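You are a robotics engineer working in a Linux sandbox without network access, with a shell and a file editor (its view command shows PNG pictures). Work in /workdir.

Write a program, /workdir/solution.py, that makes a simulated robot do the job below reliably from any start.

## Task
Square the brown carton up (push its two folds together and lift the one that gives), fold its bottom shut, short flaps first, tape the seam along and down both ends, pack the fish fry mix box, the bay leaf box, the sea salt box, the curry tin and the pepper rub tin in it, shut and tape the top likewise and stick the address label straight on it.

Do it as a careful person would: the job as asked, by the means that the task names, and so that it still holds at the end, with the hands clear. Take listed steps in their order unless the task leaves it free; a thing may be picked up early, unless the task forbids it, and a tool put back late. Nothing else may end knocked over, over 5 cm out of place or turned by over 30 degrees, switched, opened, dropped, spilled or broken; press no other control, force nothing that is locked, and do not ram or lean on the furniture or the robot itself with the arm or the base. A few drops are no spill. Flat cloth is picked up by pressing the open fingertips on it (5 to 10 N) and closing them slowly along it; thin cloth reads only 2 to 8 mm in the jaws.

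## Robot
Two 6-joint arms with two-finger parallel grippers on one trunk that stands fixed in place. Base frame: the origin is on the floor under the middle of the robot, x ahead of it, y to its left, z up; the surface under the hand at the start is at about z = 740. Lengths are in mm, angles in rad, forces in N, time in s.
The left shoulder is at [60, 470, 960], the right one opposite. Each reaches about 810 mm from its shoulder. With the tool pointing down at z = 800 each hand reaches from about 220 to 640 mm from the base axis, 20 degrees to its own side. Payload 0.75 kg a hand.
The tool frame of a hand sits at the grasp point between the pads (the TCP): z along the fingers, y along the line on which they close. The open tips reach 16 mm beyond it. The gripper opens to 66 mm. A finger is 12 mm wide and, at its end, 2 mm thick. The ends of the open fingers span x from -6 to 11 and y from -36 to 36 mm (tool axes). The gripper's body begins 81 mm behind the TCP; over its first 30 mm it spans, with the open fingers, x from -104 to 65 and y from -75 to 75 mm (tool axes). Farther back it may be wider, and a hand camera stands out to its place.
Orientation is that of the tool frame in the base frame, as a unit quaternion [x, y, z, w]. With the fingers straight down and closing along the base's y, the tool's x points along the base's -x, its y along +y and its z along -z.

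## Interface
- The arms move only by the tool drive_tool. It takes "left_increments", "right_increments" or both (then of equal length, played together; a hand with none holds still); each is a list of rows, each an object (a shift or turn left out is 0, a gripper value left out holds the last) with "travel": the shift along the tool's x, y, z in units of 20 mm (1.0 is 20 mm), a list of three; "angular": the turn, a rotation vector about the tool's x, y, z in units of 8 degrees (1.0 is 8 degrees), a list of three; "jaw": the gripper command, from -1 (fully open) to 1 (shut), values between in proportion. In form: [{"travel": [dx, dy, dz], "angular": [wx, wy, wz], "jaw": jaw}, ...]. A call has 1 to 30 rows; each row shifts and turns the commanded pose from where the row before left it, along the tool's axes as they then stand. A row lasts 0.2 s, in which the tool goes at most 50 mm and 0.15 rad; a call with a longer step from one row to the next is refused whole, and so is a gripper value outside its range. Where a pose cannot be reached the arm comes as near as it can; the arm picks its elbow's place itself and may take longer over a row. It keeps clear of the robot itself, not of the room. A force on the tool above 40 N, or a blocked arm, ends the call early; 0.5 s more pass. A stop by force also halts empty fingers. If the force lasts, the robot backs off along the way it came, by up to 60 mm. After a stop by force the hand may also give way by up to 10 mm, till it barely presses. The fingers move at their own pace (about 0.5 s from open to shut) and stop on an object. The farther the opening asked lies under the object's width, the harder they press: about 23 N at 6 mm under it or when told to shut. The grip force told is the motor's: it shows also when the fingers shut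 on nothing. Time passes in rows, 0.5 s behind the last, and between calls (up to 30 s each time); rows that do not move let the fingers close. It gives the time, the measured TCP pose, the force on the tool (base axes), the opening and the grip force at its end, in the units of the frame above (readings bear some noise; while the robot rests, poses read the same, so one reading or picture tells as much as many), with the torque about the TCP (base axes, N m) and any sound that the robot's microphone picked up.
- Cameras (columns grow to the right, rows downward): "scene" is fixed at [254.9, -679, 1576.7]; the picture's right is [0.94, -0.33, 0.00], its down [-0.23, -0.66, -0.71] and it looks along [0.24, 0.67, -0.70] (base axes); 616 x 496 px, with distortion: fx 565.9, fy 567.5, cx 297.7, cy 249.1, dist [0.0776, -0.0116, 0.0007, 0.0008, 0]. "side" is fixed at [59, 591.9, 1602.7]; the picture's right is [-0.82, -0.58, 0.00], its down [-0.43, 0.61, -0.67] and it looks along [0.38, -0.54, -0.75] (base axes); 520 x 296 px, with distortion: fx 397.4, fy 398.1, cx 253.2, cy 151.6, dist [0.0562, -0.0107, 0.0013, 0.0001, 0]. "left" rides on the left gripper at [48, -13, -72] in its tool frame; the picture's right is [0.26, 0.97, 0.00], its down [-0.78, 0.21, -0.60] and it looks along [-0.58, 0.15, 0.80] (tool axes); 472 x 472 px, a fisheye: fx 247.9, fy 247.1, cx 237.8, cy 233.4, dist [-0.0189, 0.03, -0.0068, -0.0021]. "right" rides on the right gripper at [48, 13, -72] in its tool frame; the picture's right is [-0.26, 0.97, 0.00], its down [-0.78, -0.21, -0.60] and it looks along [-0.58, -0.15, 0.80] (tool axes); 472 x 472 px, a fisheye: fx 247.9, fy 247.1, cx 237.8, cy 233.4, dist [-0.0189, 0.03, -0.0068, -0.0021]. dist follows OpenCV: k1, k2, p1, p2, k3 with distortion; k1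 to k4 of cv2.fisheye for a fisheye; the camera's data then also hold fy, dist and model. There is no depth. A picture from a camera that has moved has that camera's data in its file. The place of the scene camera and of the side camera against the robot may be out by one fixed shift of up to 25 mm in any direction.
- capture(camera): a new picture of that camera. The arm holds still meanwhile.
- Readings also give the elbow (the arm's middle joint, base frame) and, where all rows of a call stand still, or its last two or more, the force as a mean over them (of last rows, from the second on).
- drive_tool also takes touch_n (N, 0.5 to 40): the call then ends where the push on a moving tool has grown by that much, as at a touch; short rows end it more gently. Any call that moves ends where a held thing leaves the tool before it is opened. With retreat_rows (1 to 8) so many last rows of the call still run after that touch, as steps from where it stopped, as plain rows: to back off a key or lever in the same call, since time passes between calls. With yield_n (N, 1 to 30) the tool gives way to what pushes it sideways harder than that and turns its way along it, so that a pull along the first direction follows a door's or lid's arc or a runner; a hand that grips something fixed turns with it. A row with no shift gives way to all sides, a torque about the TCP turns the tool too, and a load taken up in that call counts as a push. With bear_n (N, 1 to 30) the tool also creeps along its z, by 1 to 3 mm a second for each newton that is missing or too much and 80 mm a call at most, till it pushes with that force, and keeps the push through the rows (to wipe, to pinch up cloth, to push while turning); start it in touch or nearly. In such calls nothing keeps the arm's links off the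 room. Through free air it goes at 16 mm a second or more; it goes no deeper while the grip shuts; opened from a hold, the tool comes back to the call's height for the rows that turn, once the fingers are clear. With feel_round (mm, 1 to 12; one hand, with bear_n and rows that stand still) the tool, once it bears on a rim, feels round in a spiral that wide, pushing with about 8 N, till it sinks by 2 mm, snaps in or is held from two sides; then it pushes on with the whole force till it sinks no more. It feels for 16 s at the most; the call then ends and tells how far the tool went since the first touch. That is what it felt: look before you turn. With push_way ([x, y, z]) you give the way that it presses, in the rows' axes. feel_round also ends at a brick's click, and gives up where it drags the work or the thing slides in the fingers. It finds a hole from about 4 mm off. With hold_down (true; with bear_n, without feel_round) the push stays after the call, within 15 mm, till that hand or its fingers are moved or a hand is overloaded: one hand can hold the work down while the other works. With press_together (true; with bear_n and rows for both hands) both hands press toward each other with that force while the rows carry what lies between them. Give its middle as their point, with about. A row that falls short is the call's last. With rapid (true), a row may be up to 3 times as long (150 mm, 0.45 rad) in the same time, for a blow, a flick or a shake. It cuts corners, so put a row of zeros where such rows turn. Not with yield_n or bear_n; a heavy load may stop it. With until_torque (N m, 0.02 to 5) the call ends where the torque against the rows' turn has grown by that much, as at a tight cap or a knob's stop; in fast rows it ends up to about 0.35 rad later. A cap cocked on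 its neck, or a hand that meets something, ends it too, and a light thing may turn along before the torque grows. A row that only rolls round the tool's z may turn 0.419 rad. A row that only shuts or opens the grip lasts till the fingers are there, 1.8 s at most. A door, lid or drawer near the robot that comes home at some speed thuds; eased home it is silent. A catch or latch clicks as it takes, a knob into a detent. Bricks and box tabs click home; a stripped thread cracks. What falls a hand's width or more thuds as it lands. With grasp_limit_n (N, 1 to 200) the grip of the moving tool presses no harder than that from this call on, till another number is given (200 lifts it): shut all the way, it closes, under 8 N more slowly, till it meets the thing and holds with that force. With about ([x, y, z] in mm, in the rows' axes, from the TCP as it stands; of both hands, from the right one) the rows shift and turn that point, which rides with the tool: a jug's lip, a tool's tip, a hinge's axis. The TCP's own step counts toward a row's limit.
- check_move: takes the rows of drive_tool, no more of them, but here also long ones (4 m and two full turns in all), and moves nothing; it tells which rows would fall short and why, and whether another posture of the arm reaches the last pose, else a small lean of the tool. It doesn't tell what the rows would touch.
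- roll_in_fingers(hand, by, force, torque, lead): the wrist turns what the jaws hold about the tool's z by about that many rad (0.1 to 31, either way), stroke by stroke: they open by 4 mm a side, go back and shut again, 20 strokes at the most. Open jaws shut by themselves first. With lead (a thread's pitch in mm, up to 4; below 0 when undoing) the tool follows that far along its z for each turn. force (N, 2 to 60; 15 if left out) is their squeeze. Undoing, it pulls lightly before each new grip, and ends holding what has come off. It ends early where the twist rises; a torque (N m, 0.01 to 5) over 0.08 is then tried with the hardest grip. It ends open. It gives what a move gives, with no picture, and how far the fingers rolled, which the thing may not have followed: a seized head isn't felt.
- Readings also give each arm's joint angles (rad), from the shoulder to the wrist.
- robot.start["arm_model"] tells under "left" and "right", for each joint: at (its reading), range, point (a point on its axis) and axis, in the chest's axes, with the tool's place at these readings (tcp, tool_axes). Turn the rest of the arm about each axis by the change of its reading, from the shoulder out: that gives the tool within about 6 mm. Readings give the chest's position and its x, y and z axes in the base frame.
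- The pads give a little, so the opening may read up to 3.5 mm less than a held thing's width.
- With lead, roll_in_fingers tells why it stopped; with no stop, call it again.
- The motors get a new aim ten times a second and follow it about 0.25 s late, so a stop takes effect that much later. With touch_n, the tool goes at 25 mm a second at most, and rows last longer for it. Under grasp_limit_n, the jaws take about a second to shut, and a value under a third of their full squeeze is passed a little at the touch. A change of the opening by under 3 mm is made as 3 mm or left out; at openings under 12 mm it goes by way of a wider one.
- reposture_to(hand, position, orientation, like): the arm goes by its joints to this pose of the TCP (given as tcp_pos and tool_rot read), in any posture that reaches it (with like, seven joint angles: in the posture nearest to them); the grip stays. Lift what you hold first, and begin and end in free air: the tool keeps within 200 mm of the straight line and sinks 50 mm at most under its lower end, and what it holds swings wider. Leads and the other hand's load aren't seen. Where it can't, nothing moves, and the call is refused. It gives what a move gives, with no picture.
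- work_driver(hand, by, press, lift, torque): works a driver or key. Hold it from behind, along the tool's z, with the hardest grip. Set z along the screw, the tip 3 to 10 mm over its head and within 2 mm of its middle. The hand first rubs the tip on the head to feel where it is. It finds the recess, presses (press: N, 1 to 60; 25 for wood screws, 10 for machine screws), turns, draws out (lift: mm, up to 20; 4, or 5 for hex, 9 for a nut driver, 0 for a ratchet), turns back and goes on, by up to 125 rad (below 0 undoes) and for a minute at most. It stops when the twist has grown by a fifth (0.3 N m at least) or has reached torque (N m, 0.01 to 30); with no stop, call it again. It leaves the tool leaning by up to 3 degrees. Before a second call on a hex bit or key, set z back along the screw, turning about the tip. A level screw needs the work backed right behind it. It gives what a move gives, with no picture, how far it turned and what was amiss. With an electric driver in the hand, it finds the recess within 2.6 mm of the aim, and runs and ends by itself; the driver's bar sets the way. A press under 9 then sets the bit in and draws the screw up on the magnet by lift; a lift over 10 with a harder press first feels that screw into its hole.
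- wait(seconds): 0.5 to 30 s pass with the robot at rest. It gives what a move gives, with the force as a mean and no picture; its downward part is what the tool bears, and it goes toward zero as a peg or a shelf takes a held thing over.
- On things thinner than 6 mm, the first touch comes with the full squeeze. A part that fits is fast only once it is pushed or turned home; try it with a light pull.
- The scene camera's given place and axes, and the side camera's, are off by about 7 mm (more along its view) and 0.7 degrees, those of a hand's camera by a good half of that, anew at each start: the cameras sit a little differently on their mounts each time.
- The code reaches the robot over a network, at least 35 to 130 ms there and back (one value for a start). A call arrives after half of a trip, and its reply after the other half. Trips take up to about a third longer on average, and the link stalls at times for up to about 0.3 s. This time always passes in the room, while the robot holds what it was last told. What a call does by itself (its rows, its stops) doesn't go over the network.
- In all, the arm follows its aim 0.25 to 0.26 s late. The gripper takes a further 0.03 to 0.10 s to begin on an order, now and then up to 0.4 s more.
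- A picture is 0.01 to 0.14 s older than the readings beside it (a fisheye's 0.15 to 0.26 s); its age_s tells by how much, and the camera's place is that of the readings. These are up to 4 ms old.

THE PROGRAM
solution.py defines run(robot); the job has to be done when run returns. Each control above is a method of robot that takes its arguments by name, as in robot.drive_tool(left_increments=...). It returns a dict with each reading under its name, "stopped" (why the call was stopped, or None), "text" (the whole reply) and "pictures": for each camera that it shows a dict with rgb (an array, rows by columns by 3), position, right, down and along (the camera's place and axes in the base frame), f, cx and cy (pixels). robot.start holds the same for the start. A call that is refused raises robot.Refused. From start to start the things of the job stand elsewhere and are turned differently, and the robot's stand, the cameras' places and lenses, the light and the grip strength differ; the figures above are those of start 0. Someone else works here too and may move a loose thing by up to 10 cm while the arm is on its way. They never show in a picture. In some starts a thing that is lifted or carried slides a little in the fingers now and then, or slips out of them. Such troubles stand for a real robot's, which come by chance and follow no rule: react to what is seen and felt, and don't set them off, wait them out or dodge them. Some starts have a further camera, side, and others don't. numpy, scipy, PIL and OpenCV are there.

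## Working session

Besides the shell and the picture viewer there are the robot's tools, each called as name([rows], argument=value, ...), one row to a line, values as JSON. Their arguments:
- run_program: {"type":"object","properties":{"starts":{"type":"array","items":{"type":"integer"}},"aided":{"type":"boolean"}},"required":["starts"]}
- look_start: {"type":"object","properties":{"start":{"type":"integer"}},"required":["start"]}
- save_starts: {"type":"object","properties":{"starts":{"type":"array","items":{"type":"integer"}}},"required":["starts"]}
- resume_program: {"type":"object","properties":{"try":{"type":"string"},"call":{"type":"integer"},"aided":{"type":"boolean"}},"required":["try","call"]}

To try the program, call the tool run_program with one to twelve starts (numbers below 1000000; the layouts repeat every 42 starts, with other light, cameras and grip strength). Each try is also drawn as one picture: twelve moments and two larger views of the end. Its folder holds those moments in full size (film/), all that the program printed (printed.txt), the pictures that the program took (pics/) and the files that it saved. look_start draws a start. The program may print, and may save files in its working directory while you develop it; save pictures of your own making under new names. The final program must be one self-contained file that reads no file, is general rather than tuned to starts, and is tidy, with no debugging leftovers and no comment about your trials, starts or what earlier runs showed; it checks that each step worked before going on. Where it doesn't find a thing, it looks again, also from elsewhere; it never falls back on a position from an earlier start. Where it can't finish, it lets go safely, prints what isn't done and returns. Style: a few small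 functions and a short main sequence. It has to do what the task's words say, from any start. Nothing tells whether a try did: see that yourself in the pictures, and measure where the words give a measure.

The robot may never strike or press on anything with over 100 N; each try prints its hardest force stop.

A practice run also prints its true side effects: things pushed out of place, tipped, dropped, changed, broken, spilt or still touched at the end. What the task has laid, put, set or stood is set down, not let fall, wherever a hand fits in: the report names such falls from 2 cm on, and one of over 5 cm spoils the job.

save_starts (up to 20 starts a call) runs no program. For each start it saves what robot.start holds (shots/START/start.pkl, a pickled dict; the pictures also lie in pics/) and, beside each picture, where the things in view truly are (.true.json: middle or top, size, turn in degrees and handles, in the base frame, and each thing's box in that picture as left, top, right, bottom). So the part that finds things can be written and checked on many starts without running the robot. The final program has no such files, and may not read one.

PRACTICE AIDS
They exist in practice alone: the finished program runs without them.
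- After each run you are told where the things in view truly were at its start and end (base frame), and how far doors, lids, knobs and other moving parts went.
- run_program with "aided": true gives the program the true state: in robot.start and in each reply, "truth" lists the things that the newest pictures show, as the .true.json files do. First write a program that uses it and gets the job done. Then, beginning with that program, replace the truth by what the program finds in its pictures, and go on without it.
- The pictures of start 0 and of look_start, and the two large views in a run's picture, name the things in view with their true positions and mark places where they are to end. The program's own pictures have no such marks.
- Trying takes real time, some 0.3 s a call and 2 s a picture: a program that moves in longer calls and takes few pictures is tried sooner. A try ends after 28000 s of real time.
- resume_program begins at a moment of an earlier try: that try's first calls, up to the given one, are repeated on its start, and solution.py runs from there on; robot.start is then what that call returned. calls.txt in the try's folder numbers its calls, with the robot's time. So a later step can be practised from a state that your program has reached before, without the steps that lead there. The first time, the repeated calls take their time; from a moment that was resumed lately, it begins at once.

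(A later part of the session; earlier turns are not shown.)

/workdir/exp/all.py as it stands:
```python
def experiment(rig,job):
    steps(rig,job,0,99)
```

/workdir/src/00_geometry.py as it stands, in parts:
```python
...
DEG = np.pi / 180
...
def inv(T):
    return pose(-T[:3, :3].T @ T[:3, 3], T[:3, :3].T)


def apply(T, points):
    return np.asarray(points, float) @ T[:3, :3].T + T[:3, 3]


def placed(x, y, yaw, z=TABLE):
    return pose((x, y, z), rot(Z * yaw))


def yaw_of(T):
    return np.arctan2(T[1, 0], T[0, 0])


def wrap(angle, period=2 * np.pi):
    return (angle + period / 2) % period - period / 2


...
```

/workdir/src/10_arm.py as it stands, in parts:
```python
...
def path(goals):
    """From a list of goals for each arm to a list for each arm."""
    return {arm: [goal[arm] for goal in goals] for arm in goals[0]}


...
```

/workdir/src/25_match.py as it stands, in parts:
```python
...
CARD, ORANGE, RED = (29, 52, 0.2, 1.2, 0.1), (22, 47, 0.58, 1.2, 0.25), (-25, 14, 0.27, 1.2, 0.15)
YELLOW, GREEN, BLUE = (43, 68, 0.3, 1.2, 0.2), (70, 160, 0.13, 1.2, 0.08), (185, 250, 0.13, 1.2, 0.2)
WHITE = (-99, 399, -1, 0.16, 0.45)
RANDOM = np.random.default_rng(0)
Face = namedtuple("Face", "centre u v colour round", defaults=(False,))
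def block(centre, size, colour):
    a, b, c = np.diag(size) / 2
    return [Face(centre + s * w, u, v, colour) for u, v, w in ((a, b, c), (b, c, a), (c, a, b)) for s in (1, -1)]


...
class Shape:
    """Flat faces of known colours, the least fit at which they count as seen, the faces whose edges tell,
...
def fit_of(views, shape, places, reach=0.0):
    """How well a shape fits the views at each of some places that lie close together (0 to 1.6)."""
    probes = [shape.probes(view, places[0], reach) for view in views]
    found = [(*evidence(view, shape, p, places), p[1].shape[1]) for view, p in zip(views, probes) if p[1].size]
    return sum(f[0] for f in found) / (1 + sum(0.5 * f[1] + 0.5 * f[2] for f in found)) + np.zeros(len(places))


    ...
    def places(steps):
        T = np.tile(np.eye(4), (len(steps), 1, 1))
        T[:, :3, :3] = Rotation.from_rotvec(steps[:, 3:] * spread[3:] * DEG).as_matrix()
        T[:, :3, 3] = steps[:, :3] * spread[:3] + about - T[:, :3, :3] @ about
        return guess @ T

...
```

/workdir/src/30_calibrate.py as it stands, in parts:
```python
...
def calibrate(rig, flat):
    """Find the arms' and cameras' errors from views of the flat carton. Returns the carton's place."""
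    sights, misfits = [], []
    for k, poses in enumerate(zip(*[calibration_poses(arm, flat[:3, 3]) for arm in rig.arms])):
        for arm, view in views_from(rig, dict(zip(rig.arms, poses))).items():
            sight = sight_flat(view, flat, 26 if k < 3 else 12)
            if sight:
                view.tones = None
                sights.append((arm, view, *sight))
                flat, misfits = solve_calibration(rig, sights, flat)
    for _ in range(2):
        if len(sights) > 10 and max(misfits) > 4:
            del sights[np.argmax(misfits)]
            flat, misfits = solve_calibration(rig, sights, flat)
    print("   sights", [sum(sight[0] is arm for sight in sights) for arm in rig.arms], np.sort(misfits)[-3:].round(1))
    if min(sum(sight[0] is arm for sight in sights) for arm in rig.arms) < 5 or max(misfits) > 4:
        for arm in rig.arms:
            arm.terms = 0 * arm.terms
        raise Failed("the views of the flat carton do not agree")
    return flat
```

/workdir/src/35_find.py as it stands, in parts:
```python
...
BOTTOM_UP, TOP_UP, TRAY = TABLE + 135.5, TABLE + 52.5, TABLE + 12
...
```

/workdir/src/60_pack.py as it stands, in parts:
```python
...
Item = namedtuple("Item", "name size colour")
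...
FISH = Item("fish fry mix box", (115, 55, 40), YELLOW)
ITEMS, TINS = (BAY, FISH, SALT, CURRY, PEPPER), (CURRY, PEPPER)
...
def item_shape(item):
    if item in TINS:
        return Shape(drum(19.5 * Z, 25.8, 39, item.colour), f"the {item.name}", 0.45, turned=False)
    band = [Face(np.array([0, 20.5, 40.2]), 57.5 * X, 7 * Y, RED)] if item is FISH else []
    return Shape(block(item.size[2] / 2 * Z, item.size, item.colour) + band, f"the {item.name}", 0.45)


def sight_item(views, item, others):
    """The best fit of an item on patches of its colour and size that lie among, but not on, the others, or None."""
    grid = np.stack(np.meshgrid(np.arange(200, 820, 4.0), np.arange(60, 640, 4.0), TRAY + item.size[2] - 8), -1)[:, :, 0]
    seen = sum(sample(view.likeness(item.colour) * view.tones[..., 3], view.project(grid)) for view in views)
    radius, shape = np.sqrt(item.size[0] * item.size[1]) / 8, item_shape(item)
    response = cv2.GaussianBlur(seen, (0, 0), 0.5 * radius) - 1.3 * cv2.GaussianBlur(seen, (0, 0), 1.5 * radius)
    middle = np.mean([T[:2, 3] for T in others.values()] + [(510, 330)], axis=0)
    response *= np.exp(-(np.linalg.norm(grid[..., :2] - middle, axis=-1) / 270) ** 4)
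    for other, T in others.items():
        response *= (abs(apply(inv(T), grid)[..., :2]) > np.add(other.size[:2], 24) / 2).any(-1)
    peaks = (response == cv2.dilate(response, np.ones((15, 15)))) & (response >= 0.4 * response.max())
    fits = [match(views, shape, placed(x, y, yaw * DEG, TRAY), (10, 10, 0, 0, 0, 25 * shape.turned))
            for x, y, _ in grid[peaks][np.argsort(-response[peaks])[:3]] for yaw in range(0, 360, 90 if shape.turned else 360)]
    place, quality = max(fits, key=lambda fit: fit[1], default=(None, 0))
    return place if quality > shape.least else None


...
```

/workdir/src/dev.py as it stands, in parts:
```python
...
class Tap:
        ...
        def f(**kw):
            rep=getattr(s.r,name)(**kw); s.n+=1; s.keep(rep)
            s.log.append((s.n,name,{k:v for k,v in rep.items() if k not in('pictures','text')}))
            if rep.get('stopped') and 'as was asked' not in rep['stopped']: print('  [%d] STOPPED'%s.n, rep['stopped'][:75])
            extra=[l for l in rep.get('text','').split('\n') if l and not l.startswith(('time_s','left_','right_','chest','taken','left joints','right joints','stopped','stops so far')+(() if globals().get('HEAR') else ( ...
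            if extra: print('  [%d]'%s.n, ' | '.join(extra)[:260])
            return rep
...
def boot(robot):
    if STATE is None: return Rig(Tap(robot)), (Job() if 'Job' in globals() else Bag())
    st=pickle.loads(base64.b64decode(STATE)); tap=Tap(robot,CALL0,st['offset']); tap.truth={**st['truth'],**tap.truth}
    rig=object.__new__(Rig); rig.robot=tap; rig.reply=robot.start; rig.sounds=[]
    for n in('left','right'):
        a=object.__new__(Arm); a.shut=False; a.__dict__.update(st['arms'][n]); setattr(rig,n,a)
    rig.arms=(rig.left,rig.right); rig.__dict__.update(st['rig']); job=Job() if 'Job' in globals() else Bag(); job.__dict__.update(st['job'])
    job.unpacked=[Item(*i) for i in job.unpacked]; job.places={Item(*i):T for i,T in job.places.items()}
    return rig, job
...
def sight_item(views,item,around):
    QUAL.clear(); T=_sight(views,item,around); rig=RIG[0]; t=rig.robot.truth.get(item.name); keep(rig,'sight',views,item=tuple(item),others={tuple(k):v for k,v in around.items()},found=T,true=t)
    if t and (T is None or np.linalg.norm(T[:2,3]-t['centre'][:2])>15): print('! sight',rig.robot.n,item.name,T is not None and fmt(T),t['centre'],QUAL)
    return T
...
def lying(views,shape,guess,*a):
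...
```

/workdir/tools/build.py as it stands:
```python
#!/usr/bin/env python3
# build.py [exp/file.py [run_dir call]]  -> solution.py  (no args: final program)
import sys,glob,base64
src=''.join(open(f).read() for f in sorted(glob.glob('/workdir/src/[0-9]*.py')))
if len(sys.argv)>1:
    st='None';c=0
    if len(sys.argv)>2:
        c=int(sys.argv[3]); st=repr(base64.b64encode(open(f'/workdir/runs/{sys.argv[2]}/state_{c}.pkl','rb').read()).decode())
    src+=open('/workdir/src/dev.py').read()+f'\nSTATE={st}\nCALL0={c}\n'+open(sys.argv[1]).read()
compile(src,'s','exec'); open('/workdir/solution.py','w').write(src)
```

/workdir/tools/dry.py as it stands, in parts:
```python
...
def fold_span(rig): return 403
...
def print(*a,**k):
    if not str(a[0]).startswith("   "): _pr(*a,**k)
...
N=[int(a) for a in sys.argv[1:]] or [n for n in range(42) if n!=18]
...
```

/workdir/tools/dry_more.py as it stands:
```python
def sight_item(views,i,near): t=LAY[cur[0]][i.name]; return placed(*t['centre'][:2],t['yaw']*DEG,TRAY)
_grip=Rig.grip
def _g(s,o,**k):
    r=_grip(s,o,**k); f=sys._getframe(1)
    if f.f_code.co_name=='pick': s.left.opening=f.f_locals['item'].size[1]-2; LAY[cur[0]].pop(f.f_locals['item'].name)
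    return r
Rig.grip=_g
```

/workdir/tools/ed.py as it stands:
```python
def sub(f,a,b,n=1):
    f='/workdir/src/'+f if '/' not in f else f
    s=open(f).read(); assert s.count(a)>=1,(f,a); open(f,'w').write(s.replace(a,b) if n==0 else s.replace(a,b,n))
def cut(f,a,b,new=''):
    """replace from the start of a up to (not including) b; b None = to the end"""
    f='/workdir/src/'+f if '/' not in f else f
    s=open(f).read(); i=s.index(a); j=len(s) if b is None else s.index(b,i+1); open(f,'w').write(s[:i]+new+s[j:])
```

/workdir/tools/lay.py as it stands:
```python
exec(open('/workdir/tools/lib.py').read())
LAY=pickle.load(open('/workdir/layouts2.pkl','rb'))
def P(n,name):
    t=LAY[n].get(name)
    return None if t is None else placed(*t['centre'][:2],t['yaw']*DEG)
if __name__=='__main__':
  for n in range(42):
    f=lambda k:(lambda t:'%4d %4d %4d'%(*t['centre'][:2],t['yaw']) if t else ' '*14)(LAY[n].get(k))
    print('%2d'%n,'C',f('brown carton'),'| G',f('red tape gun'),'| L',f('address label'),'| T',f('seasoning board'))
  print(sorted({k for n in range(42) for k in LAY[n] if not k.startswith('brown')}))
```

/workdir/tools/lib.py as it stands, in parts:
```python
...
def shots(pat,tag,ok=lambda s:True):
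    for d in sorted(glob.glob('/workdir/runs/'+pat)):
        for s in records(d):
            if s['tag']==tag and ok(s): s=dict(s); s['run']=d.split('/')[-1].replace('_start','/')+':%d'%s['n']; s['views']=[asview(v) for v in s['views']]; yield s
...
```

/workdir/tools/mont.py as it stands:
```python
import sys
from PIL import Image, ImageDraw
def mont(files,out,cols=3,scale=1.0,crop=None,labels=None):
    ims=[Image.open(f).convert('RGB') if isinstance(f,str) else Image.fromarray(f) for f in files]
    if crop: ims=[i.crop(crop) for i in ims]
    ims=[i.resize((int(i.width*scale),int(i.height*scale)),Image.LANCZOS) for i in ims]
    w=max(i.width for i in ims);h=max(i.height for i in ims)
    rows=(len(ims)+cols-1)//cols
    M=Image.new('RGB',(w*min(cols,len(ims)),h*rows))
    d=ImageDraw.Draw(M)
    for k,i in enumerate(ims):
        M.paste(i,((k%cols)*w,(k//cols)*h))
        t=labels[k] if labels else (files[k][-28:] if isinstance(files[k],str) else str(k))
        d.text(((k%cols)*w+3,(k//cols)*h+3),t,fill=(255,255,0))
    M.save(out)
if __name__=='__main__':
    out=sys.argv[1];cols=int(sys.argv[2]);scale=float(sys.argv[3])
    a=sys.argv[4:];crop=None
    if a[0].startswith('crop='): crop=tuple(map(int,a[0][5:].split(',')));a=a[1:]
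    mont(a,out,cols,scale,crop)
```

View /tmp/v.png

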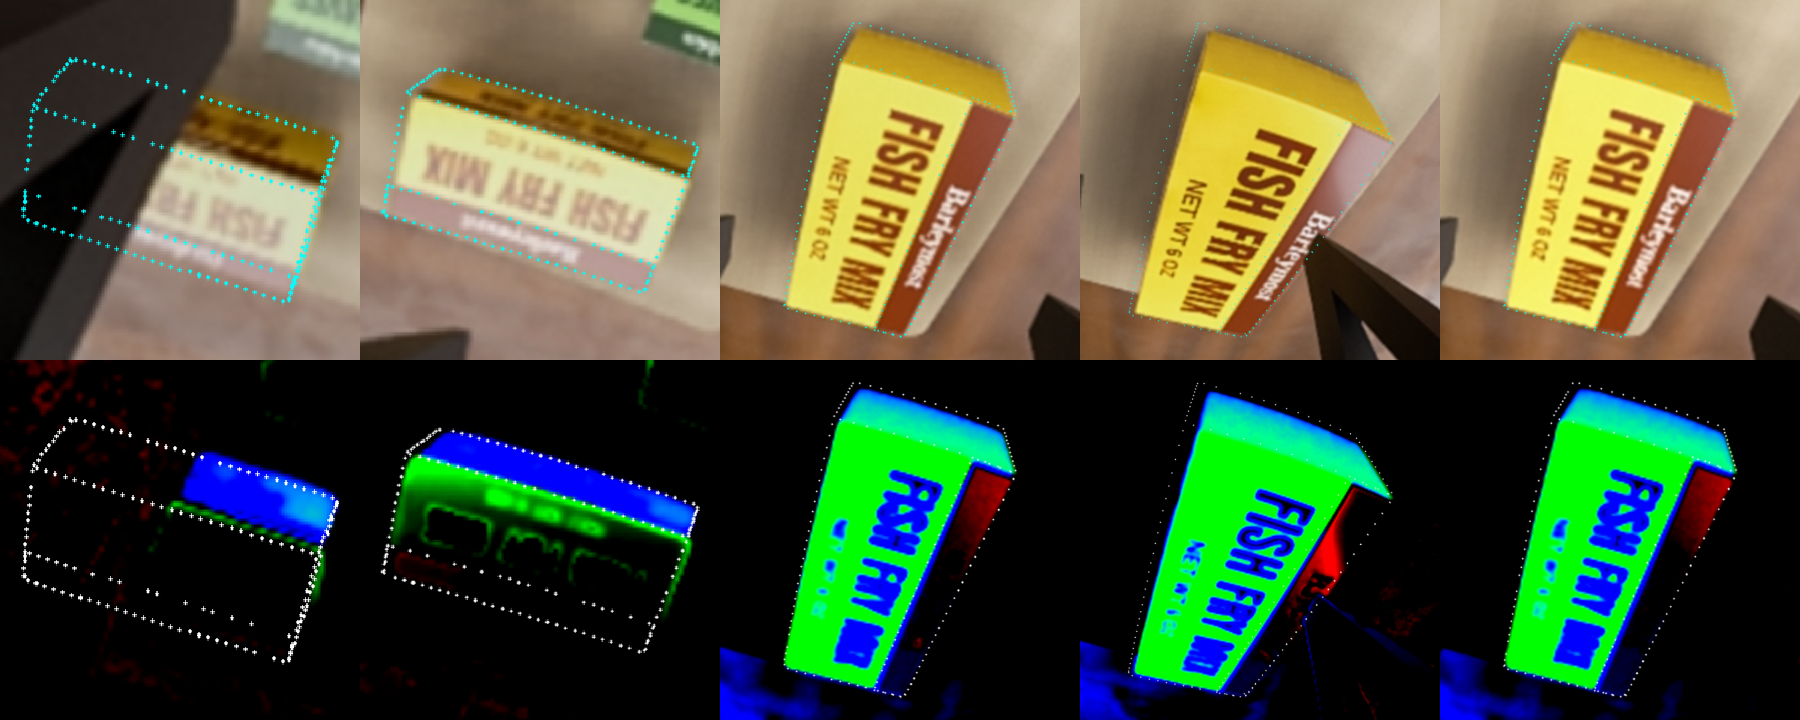

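```bash
cd /workdir && nproc && cat > /tmp/fish.py <<'E'
import sys; sys.path.insert(0,'/workdir/tools')
exec(open('/workdir/tools/lib.py').read())
from multiprocessing import Pool
def variant(k):
    Y0=(43, 68, 0.3, 1.2, 0.2)
    col,band={0:(Y0,RED),1:((0,68,0.5,1.2,0.15),None),2:((38,68,0.27,1.2,0.2),(-20,24,0.3,1.2,0.1)),3:((5,68,0.42,1.2,0.15),None),4:((38,68,0.27,1.2,0.2),(-20,24,0.4,1.2,0.1))}[k]
    item=Item("fish fry mix box",(115,55,40),col)
    return item,Shape(block(20*Z,item.size,col)+([Face(np.array([0,20.5,40.2]),57.5*X,7*Y,band)] if band else []),'fish',0.3)
def job(d):
    global item_shape
    out=[]
    for tag in('sight','fish fry mix box'):
        for s in list(shots(d,tag,lambda s:tag!='sight' or s['item'][0].startswith('fish')))[:2]:
            t=s.get('true') if tag=='sight' else s['truth'].get('fish fry mix box')
            if not t: continue
            T=placed(*t['centre'][:2],t['yaw']*DEG,TRAY); row=[]
            for k in range(5):
                item,sh=variant(k); item_shape=lambda i:sh
                if tag=='sight':
                    P=sight_item(s['views'],item,{Item(*i):v for i,v in s['others'].items()})
                else: P=lying(s['views'],sh,T@placed(5,-4,0.05,0))
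                if P is None: row.append((99,0,0,0)); continue
                e=apply(inv(T),P[:3,3]); row.append((np.hypot(*e[:2]),e[1],abs(wrap(yaw_of(P)-yaw_of(T)))>1.5,fit_of(s['views'],sh,P[None])[0]))
            out.append((s['run'],tag,np.array(row,float)))
    return out
ds=[d.split('/')[-1] for d in sorted(glob.glob('/workdir/runs/09[89]*')+glob.glob('/workdir/runs/10*'))]
with Pool(4) as p: R=sum(p.map(job,ds),[])
for tag in('sight','fish fry mix box'):
    A=np.array([r[2] for r in R if r[1]==tag]); print(tag,len(A))
    for k in range(5): print(k,'err sorted',np.sort(A[:,k,0])[-4:].round(),'med',np.median(A[:,k,0]).round(1),'|y|',np.sort(abs(A[:,k,1]))[-3:].round(),'flips',A[:,k,2].sum(),'q low',np.sort(A[:,k,3])[:4].round(2),'med',np.median(A[:,k,3]).round(2))
E
time python3 /tmp/fish.py
```

```text
2
sight 26
0 err sorted [ 7.  7.  7. 17.] med 3.4 |y| [ 6.  7. 17.] flips 1.0 q low [0.44 0.46 0.53 0.57] med 0.69
1 err sorted [  6.   6. 152. 162.] med 3.1 |y| [  6.   9. 144.] flips 11.0 q low [0.38 0.43 0.62 0.62] med 0.85
2 err sorted [ 7.  7.  7. 14.] med 3.6 |y| [ 5.  7. 14.] flips 1.0 q low [0.33 0.51 0.75 0.75] med 0.94
3 err sorted [135. 140. 147. 189.] med 4.2 |y| [125. 139. 145.] flips 15.0 q low [0.27 0.42 0.49 0.5 ] med 0.89
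4 err sorted [7. 7. 7. 7.] med 3.5 |y| [5. 5. 7.] flips 1.0 q low [0.55 0.57 0.74 0.75] med 0.9
fish fry mix box 28
0 err sorted [ 5.  6.  7. 10.] med 3.3 |y| [4. 5. 8.] flips 0.0 q low [0.42 0.42 0.46 0.49] med 0.67
1 err sorted [5. 6. 6. 9.] med 3.0 |y| [4. 6. 6.] flips 0.0 q low [0.51 0.59 0.6  0.65] med 0.85
2 err sorted [5. 5. 6. 9.] med 3.1 |y| [5. 5. 6.] flips 0.0 q low [0.65 0.69 0.7  0.73] med 0.95
3 err sorted [5. 6. 6. 8.] med 2.7 |y| [4. 5. 6.] flips 0.0 q low [0.5  0.63 0.67 0.68] med 0.86
4 err sorted [5. 5. 5. 9.] med 3.1 |y| [5. 5. 6.] flips 0.0 q low [0.52 0.62 0.65 0.73] med 0.87
real	4m47.558s
user	8m6.875s
sys	0m43.700s
```

```bash
cd /workdir && python3 - <<'E'
s=open('/tmp/fish.py').read()
a=s.index('def variant'); b=s.index('def job')
s=s[:a]+'''def variant(k):
    item=Item("fish fry mix box",(115,55,40),(38,68,0.27,1.2,0.2))
    return item,Shape(block(20*Z,item.size,[(0,68,0.5,1.2,0.15),(0,68,0.56,1.2,0.15)][k]),'fish',0.3)
'''+s[b:].replace('range(5)','range(2)').replace('Pool(4)','Pool(2)')
open('/tmp/fish2.py','w').write(s)
E
time python3 /tmp/fish2.py
```

```text
sight 26
0 err sorted [6. 6. 6. 6.] med 3.1 |y| [4. 6. 6.] flips 14.0 q low [0.61 0.64 0.69 0.71] med 0.86
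1 err sorted [6. 6. 6. 7.] med 3.0 |y| [5. 6. 6.] flips 10.0 q low [0.45 0.47 0.55 0.58] med 0.75
fish fry mix box 28
0 err sorted [5. 6. 6. 9.] med 3.0 |y| [4. 6. 6.] flips 0.0 q low [0.54 0.57 0.64 0.69] med 0.89
1 err sorted [6. 6. 6. 9.] med 3.2 |y| [4. 6. 6.] flips 0.0 q low [0.5  0.57 0.62 0.63] med 0.77
real	1m38.053s
user	2m41.101s
sys	0m12.716s
```

```bash
cd /workdir && python3 - <<'E'
import sys; sys.path.insert(0,'tools')
from ed import *
sub('25_match.py','YELLOW, GREEN, BLUE = (43, 68, 0.3, 1.2, 0.2)','YELLOW, GREEN, BLUE = (38, 68, 0.27, 1.2, 0.2)')
sub('25_match.py','WHITE = (-99, 399, -1, 0.16, 0.45)','WHITE, YELLOW_TO_BROWN = (-99, 399, -1, 0.16, 0.45), (0, 68, 0.5, 1.2, 0.15)')
sub('60_pack.py','''    band = [Face(np.array([0, 20.5, 40.2]), 57.5 * X, 7 * Y, RED)] if item is FISH else []
    return Shape(block(item.size[2] / 2 * Z, item.size, item.colour) + band, f"the {item.name}", 0.45)''','''    colour = YELLOW_TO_BROWN if item is FISH else item.colour
    return Shape(block(item.size[2] / 2 * Z, item.size, colour), f"the {item.name}", 0.45)''')
sub('60_pack.py','for yaw in range(0, 360, 90 if shape.turned else 360)]','for yaw in ((0, 45, 90, 135) if shape.turned else (0,))]')
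sub('dev.py','job.unpacked=[Item(*i) for i in job.unpacked]; job.places={Item(*i):T for i,T in job.places.items()}','N={i.name:i for i in ITEMS}; job.unpacked=[N[i[0]] for i in job.unpacked]; job.places={N[i[0]]:T for i,T in job.places.items()}')
E
grep -n YELLOW src/*.py | cut -c1-120; cat src/70_label.py; cat tools/sum.py; grep -n "crack_open\|stand_up\|Taping\|tape_seam" tools/dry.py
```

```text
src/25_match.py:7:YELLOW, GREEN, BLUE = (38, 68, 0.27, 1.2, 0.2), (70, 160, 0.13, 1.2, 0.08), (185, 250, 0.13, 1.2, 0.2)
src/25_match.py:8:WHITE, YELLOW_TO_BROWN = (-99, 399, -1, 0.16, 0.45), (0, 68, 0.5, 1.2, 0.15)
src/60_pack.py:12:FISH = Item("fish fry mix box", (115, 55, 40), YELLOW)
src/60_pack.py:24:    colour = YELLOW_TO_BROWN if item is FISH else item.colour


# ---------------------------------------------------------------- the label
# Label frame: origin on the table under its middle, y from the end that overhangs the feeder to the other.

FEEDER, PINCH = 75.0, -39.0
LABEL = Shape([Face(FEEDER * Z, 38 * X, 57 * Y, WHITE)], "the address label", 0.55)
ON_BOX = placed(0, 43, -90 * DEG, 52.5 - FEEDER)


def pinching(label, grip, back=0.0, up=0.0, pitch=42.0):
    """Tool pose that holds the label's end, drawn back and up from a label's place."""
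    return label @ shift(0, PINCH - back, FEEDER + up) @ turn(X, -pitch * DEG) @ grip


def label_grip(arm, label, place):
    """The grip that is easiest on the wrist both at the feeder and on the box."""
    def ease(grip):
        poses = [pinching(label, grip, *step) for step in ((0, 0), (70, 80), (130, 60), (130, 200))]
        return min(arm.slack(T) for T in poses + [pinching(place, grip, *step, 27) for step in ((-22, 85), (0, 10), (60, 60))])

    grips = [tool(np.zeros(3), heading((90 + swivel) * DEG), side * Z, (4, 0, 16))
             for swivel in range(-40, 41, 10) for side in (1, -1)]
    return max(grips, key=lambda grip: min(ease(grip), 0.35) + 0.2 * grip[1, 2])


def peel_label(rig, guess, place):
    """Pinch the label's free end and draw it off the feeder. Returns the grip."""
    arm = rig.right
    label = find(rig, LABEL, guess, [arm])
    grip = label_grip(arm, label, place)
    label = close_in(rig, arm, LABEL, label, pinching(np.eye(4), grip, 70, 80), pinching(np.eye(4), grip, 32, 2), 36, 60)
    rig.move({arm: pinching(label, grip)}, 40)
    rig.settle({arm: pinching(label, grip)}, 1)
    rig.grip({arm: 0})
    rig.move({arm: [pinching(label, grip, *step) for step in ((5, 14), (40, 22), (80, 30), (130, 60))]}, 60)
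    rig.move({arm: pinching(label, grip, 130, 200)})
    return grip


def lay_label(rig, job, grip):
    """Lay the hanging label far end first, and draw the lower finger out from under its near end."""
    def at(back, up):
        return pinching(job.box @ ON_BOX, grip, back, up, 27)

    arm = rig.right
    rig.swing({arm: at(-22, 130)})
    seen = lying([rig.look(rig.left)], box_shape(job.box, SHUT), job.box)
    if seen is not None and not near(seen, job.box, 15, 6):
        job.box = seen
    rig.move({arm: [at(-22, 130), at(-22, 85)]})
    rig.settle({arm: at(-22, 85)}, 1.5)
    rig.move({arm: [at(-22, 62), at(-10, 40), at(-2, 20), at(-2, 12)]}, 40)
    rig.move({arm: [at(-2, 15), at(0, 20)]}, 12, {arm: 20})
    rig.move({arm: [at(15, 21), at(35, 26), at(60, 70)]}, 40)


def rub_down(rig, box):
    """Press the label on along its middle."""
    def dab(x, up, force):
        return arm.pressing(box @ fingertips(np.array([x, 43, 52.5 + up]), unit(Y - X), 55 * DEG, Z), -force * Z)

    arm = rig.right
    rig.swing({arm: dab(40, 90, 0)}, {arm: 0})
    for x in 40, 0, -40:
        rig.move({arm: [dab(x, 20, 0), dab(x, 0, 2), dab(x, 0, 8), dab(x, 0, 8), dab(x, 22, 0)]}, 60)
    rig.lift(100, arm)


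def stick_label(rig, job):
    box = place_box(rig, job, taping_spot(job), SHUT)
    lay_label(rig, job, peel_label(rig, job.label, box @ ON_BOX))
    rub_down(rig, job.box)
    find(rig, LABEL, job.box @ ON_BOX, rig.arms)


def check_label(rig, job):
    place = find_box(rig, job.box, SHUT) @ ON_BOX
    if not near(find(rig, LABEL, place, rig.arms), place, 20, 7):
        raise Failed("the label is not straight on the box")
#!/usr/bin/env python3
# summary of the newest run (or run number): steps done, odd lines, last lines before a failure
import sys,glob,re,os
a=[x for x in sys.argv[1:] if not x.startswith('-')]; N=int(([x[1:] for x in sys.argv[1:] if x.startswith('-')] or [6])[0])
n=a[0] if a else sorted(os.listdir('/workdir/runs'))[-1][:3]
for d in sorted(glob.glob('/workdir/runs/%s*'%n)):
    t=''.join(open(f).read() for f in(d+'/out.txt',d+'/printed.txt') if os.path.exists(f)); L=[re.sub(' +',' ',l.replace('np.float64','').replace('.0,',',').replace('.0]',']'))[:230] for l in t.split('\n') if l.strip()]
    print('##',d[14:],' '.join('%s@%s'%m for m in re.findall(r'CHECKPOINT (\d+|end).* call (\d+)',t)))
    k=[i for i,l in enumerate(L) if 'FAILED' in l[:14]]; k=k[0] if k else len(L)
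    for i,l in enumerate(L):
        if 'CHECKPOINT' in l or l=='min slack {}': continue
        if (k<len(L) and i>=k-N) or l.startswith((' [','min slack')) and 'heard: snap' not in l or 'None' in l or 'False' in l or 'again' in l or l.startswith(('!','Trouble')) or '! in' in l[:12]: print('  ',l)
32:            if key.startswith(('tape_seam','lay_gun')) and arm.name=='right': Q=np.vstack([Q,apply(inv(WORK_GRIP),np.vstack([GUN.points[::9],ROLLER+(0,0,29),ROLLER-(0,0,29)]))])
```

```bash
cd /workdir && python3 tools/build.py exp/all.py && timeout 200 python3 tools/dry.py 21 2>&1 | tail -5
```

```text
squaring the carton up 1 [(21, 'carton has not opened')]
time 52
```

```bash
cd /workdir && cat tools/dry.py
```

```text
import os; os.environ['OMP_NUM_THREADS']=os.environ['OPENBLAS_NUM_THREADS']='1'
# dry run over all layouts: slack per function
import sys,io,contextlib
exec(open('/workdir/tools/lay.py').read().split("if __name__")[0]); exec(open('/workdir/tools/clear.py').read())
class Dry:
    Refused=RuntimeError
    def __init__(s,n): s.start=Fake(n).start; s.n=0; s.t=0
def Bag(): return SimpleNamespace(gun_places=[], unpacked=list(ITEMS), places={})
SL={}; HIT={}; WHY={}; HP=hand_pts(66)[::5]; cur=[0]; KO={}
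def play(s,aims,openings=None,**o):
    f=sys._getframe(1)
    while f.f_code.co_name in('move','swing','settle','grip','lift','go','<lambda>','views_from','looks','find','find_box','close_in','reach_box'): f=f.f_back
    for arm,way in aims.items():
        key=f.f_code.co_name+':%d'%f.f_lineno+arm.name[0].upper(); qs=[arm.solve(T) for T in [arm.aim]+way]
        v=min(arm.slack(T) for T in way)
        if all(q is not None for q in qs) and np.abs(np.diff(qs,axis=0)).max()>.6: v=min(v,-0.5)
        if v<0.15:
            q=arm.solve(min(way,key=arm.slack)); WHY[key,cur[0]]='far' if q is None else ['-1','-2','-3','-4','-5','-6','+1','+2','+3','+4','+5','+6','elb','wr'][np.argmin(np.r_[q-LOW,HIGH-q,q[2]-.4,q[4]-.2])]
        SL.setdefault(key,{}); SL[key][cur[0]]=min(v,SL[key].get(cur[0],9))
        c=min(min(np.maximum(p[:,0]-172,p[:,2]-836).min(),p[p.shape[0]//2:,2].min()-740) for p in [apply(T,HP) for T in way[::2]])
        KO.setdefault(key,{}); KO[key][cur[0]]=min(c,KO[key].get(cur[0],999))
        for nm,t in LAY[cur[0]].items():
            if (nm.endswith(('box','tin','board','tray')) and not key.startswith(('pick',)) and not key.startswith('_g:4L')) or nm=='address label' and 'label' not in key:
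                h=np.array(t['size'])/2; O=placed(*t['centre'][:2],t['yaw']*DEG,t['centre'][2]); lo,hi=(-h,h) if nm!='address label' else ((-66,-57,-75),(66,105,0))
                for T in way[::2]+way[-1:]:
                    if np.linalg.norm((T-O)[:3,3])<380:
                        c=sd_box(apply(T,HP),O,lo,hi).min()
                        if c<10: HIT.setdefault(key,{}); HIT[key][cur[0],nm[:6]]=min(round(c),HIT[key].get((cur[0],nm[:6]),99))
        if BOX[0] and sys._getframe(1).f_code.co_name=='swing':
            Q=hand_pts(max(arm.opening,22))[::4]
            if key.startswith('set_in') and arm.name=='left': Q=np.vstack([Q,apply(inv(item_grip(f.f_locals['item'],f.f_locals['slot'])),item_shape(f.f_locals['item']).points[::4])])
            if key.startswith(('tape_seam','lay_gun')) and arm.name=='right': Q=np.vstack([Q,apply(inv(WORK_GRIP),np.vstack([GUN.points[::9],ROLLER+(0,0,29),ROLLER-(0,0,29)]))])
            c=min(sd_box(apply(T,Q),*b).min() for T in way for b in BOX[0].values())
            if c<12: HIT.setdefault(key,{}); HIT[key][cur[0],'BOX']=min(round(c),HIT[key].get((cur[0],'BOX'),99))
        arm.aim=arm.read=way[-1]; arm.q=qs[-1] if qs[-1] is not None else arm.q
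        if openings and arm in openings: arm.opening=max(openings[arm],22); arm.shut=openings[arm]==0
    s.robot.t+=0.2*len(way)+0.7
    s.sounds+=['rip','snap']
    if 'touch_n' in o: arm.aim=arm.read=shift(z=15)@arm.aim
    return 'touch_n' in o
Rig.play=play; Rig.note=lambda s,r:None; Rig.rest=lambda s:None; Rig.look=lambda s,c:None; Dry.wait=lambda s,**k:None
BOX=[None]
def lying(views,shape,g,*a):
    n=shape.name[4:]
    if n=='tape gun' and not hasattr(lying,'seen'): lying.seen=1; return g@placed(*np.random.uniform(-40,40,2),np.random.uniform(-25,25)*DEG,0)
    if n=='address label' and abs(g[2,3]-740)<1: return P(cur[0],n)
    if n=='box' and CARRIED: CARRIED.pop(); return placed(g[0,3]+8,g[1,3]+6,yaw_of(g)-4.5*DEG,g[2,3])
    return g
CARRIED=[]; _carry=carry_box
def carry_box(*a): _carry(*a); CARRIED.append(1)
_find_box=find_box
def find_box(rig,g,fl,arms=None):
    BOX[0]=carton_boxes(g,fl[:2],fl[2:],85*(g[2,3]>830)); return _find_box(rig,g,fl,arms)
def find_flat(rig,g):
    next(looks(rig,g[:3,3],rig.arms)); return P(cur[0],'brown carton')@shift(85)
def calibrate(rig,f): return f
def check_still(*a): pass
def check_flaps(rig,g,fl,r,arms): return find_box(rig,g,fl,arms)
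def held(rig,arm,shape,H,spread): return H
def fold_span(rig): return 403
_pr=print
def print(*a,**k):
    if not str(a[0]).startswith("   "): _pr(*a,**k)
for _f in glob.glob('/workdir/tools/dry_more.py'): exec(open(_f).read())
N=[int(a) for a in sys.argv[1:]] or [n for n in range(42) if n!=18]
ERR={}
def one(n):
    cur[0]=n; np.random.seed(n); rig=Rig(Dry(n)); job=Bag()
    try:
        for name,step in STEPS: step(rig,job)
    except Failed as e: ERR.setdefault(name,[]).append((n,str(e)[4:]))
    return SL,KO,HIT,WHY,ERR,rig.robot.t
import multiprocessing as mp
with mp.get_context('fork').Pool(maxtasksperchild=1) as pool: R=pool.map(one,N,1)
for r in R:
    for D,d in zip((SL,KO,HIT),r):
        for k,v in d.items(): D.setdefault(k,{}).update(v)
    WHY.update(r[3])
    for k,v in r[4].items(): ERR.setdefault(k,[]).extend(v)
for k,v in ERR.items(): print(k,len(v),v[:3])
print('time',round(R[-1][-1]))
for k,v in SL.items():
    bad={n:'%.2f %s'%(x,WHY[k,n]) for n,x in sorted(v.items(),key=lambda t:t[1]) if x<0.15}; ko={n:round(float(x)) for n,x in sorted(KO[k].items(),key=lambda t:t[1]) if x<12}
    if bad or ko: print(k,len(bad),dict(list(bad.items())[:4]),'keep-out',len(ko),dict(list(ko.items())[:3]))
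for k,v in HIT.items(): print('near',k,dict(sorted(v.items(),key=lambda t:t[1])[:3]))
```

```bash
cd /workdir && python3 - <<'E'
import sys; sys.path.insert(0,'tools')
from ed import *
sub('/workdir/tools/dry.py','def fold_span(rig): return 403','SPANS=[410]\ndef fold_span(rig): return SPANS.pop() if SPANS else 403')
sub('/workdir/tools/dry.py',"s.sounds+=['rip','snap']","s.sounds+=['rip']+['snap']*(f.f_code.co_name=='cut')")
E
timeout 300 python3 tools/dry.py 21 12 35 19 2>&1 | tail -5
```

```text
stand_up:97L 4 {12: '-0.00 wr', 19: '0.13 wr', 21: '0.13 wr', 35: '0.13 wr'} keep-out 0 {}
square_up:26L 1 {12: '0.04 wr'} keep-out 0 {}
fold_flaps:68R 4 {12: '0.13 +6', 19: '0.14 +6', 21: '0.14 +6', 35: '0.14 +6'} keep-out 0 {}
peel_label:30R 1 {21: '0.14 elb'} keep-out 0 {}
near _g:4R {(21, 'addres'): 2, (12, 'addres'): 2, (35, 'addres'): 2}
```

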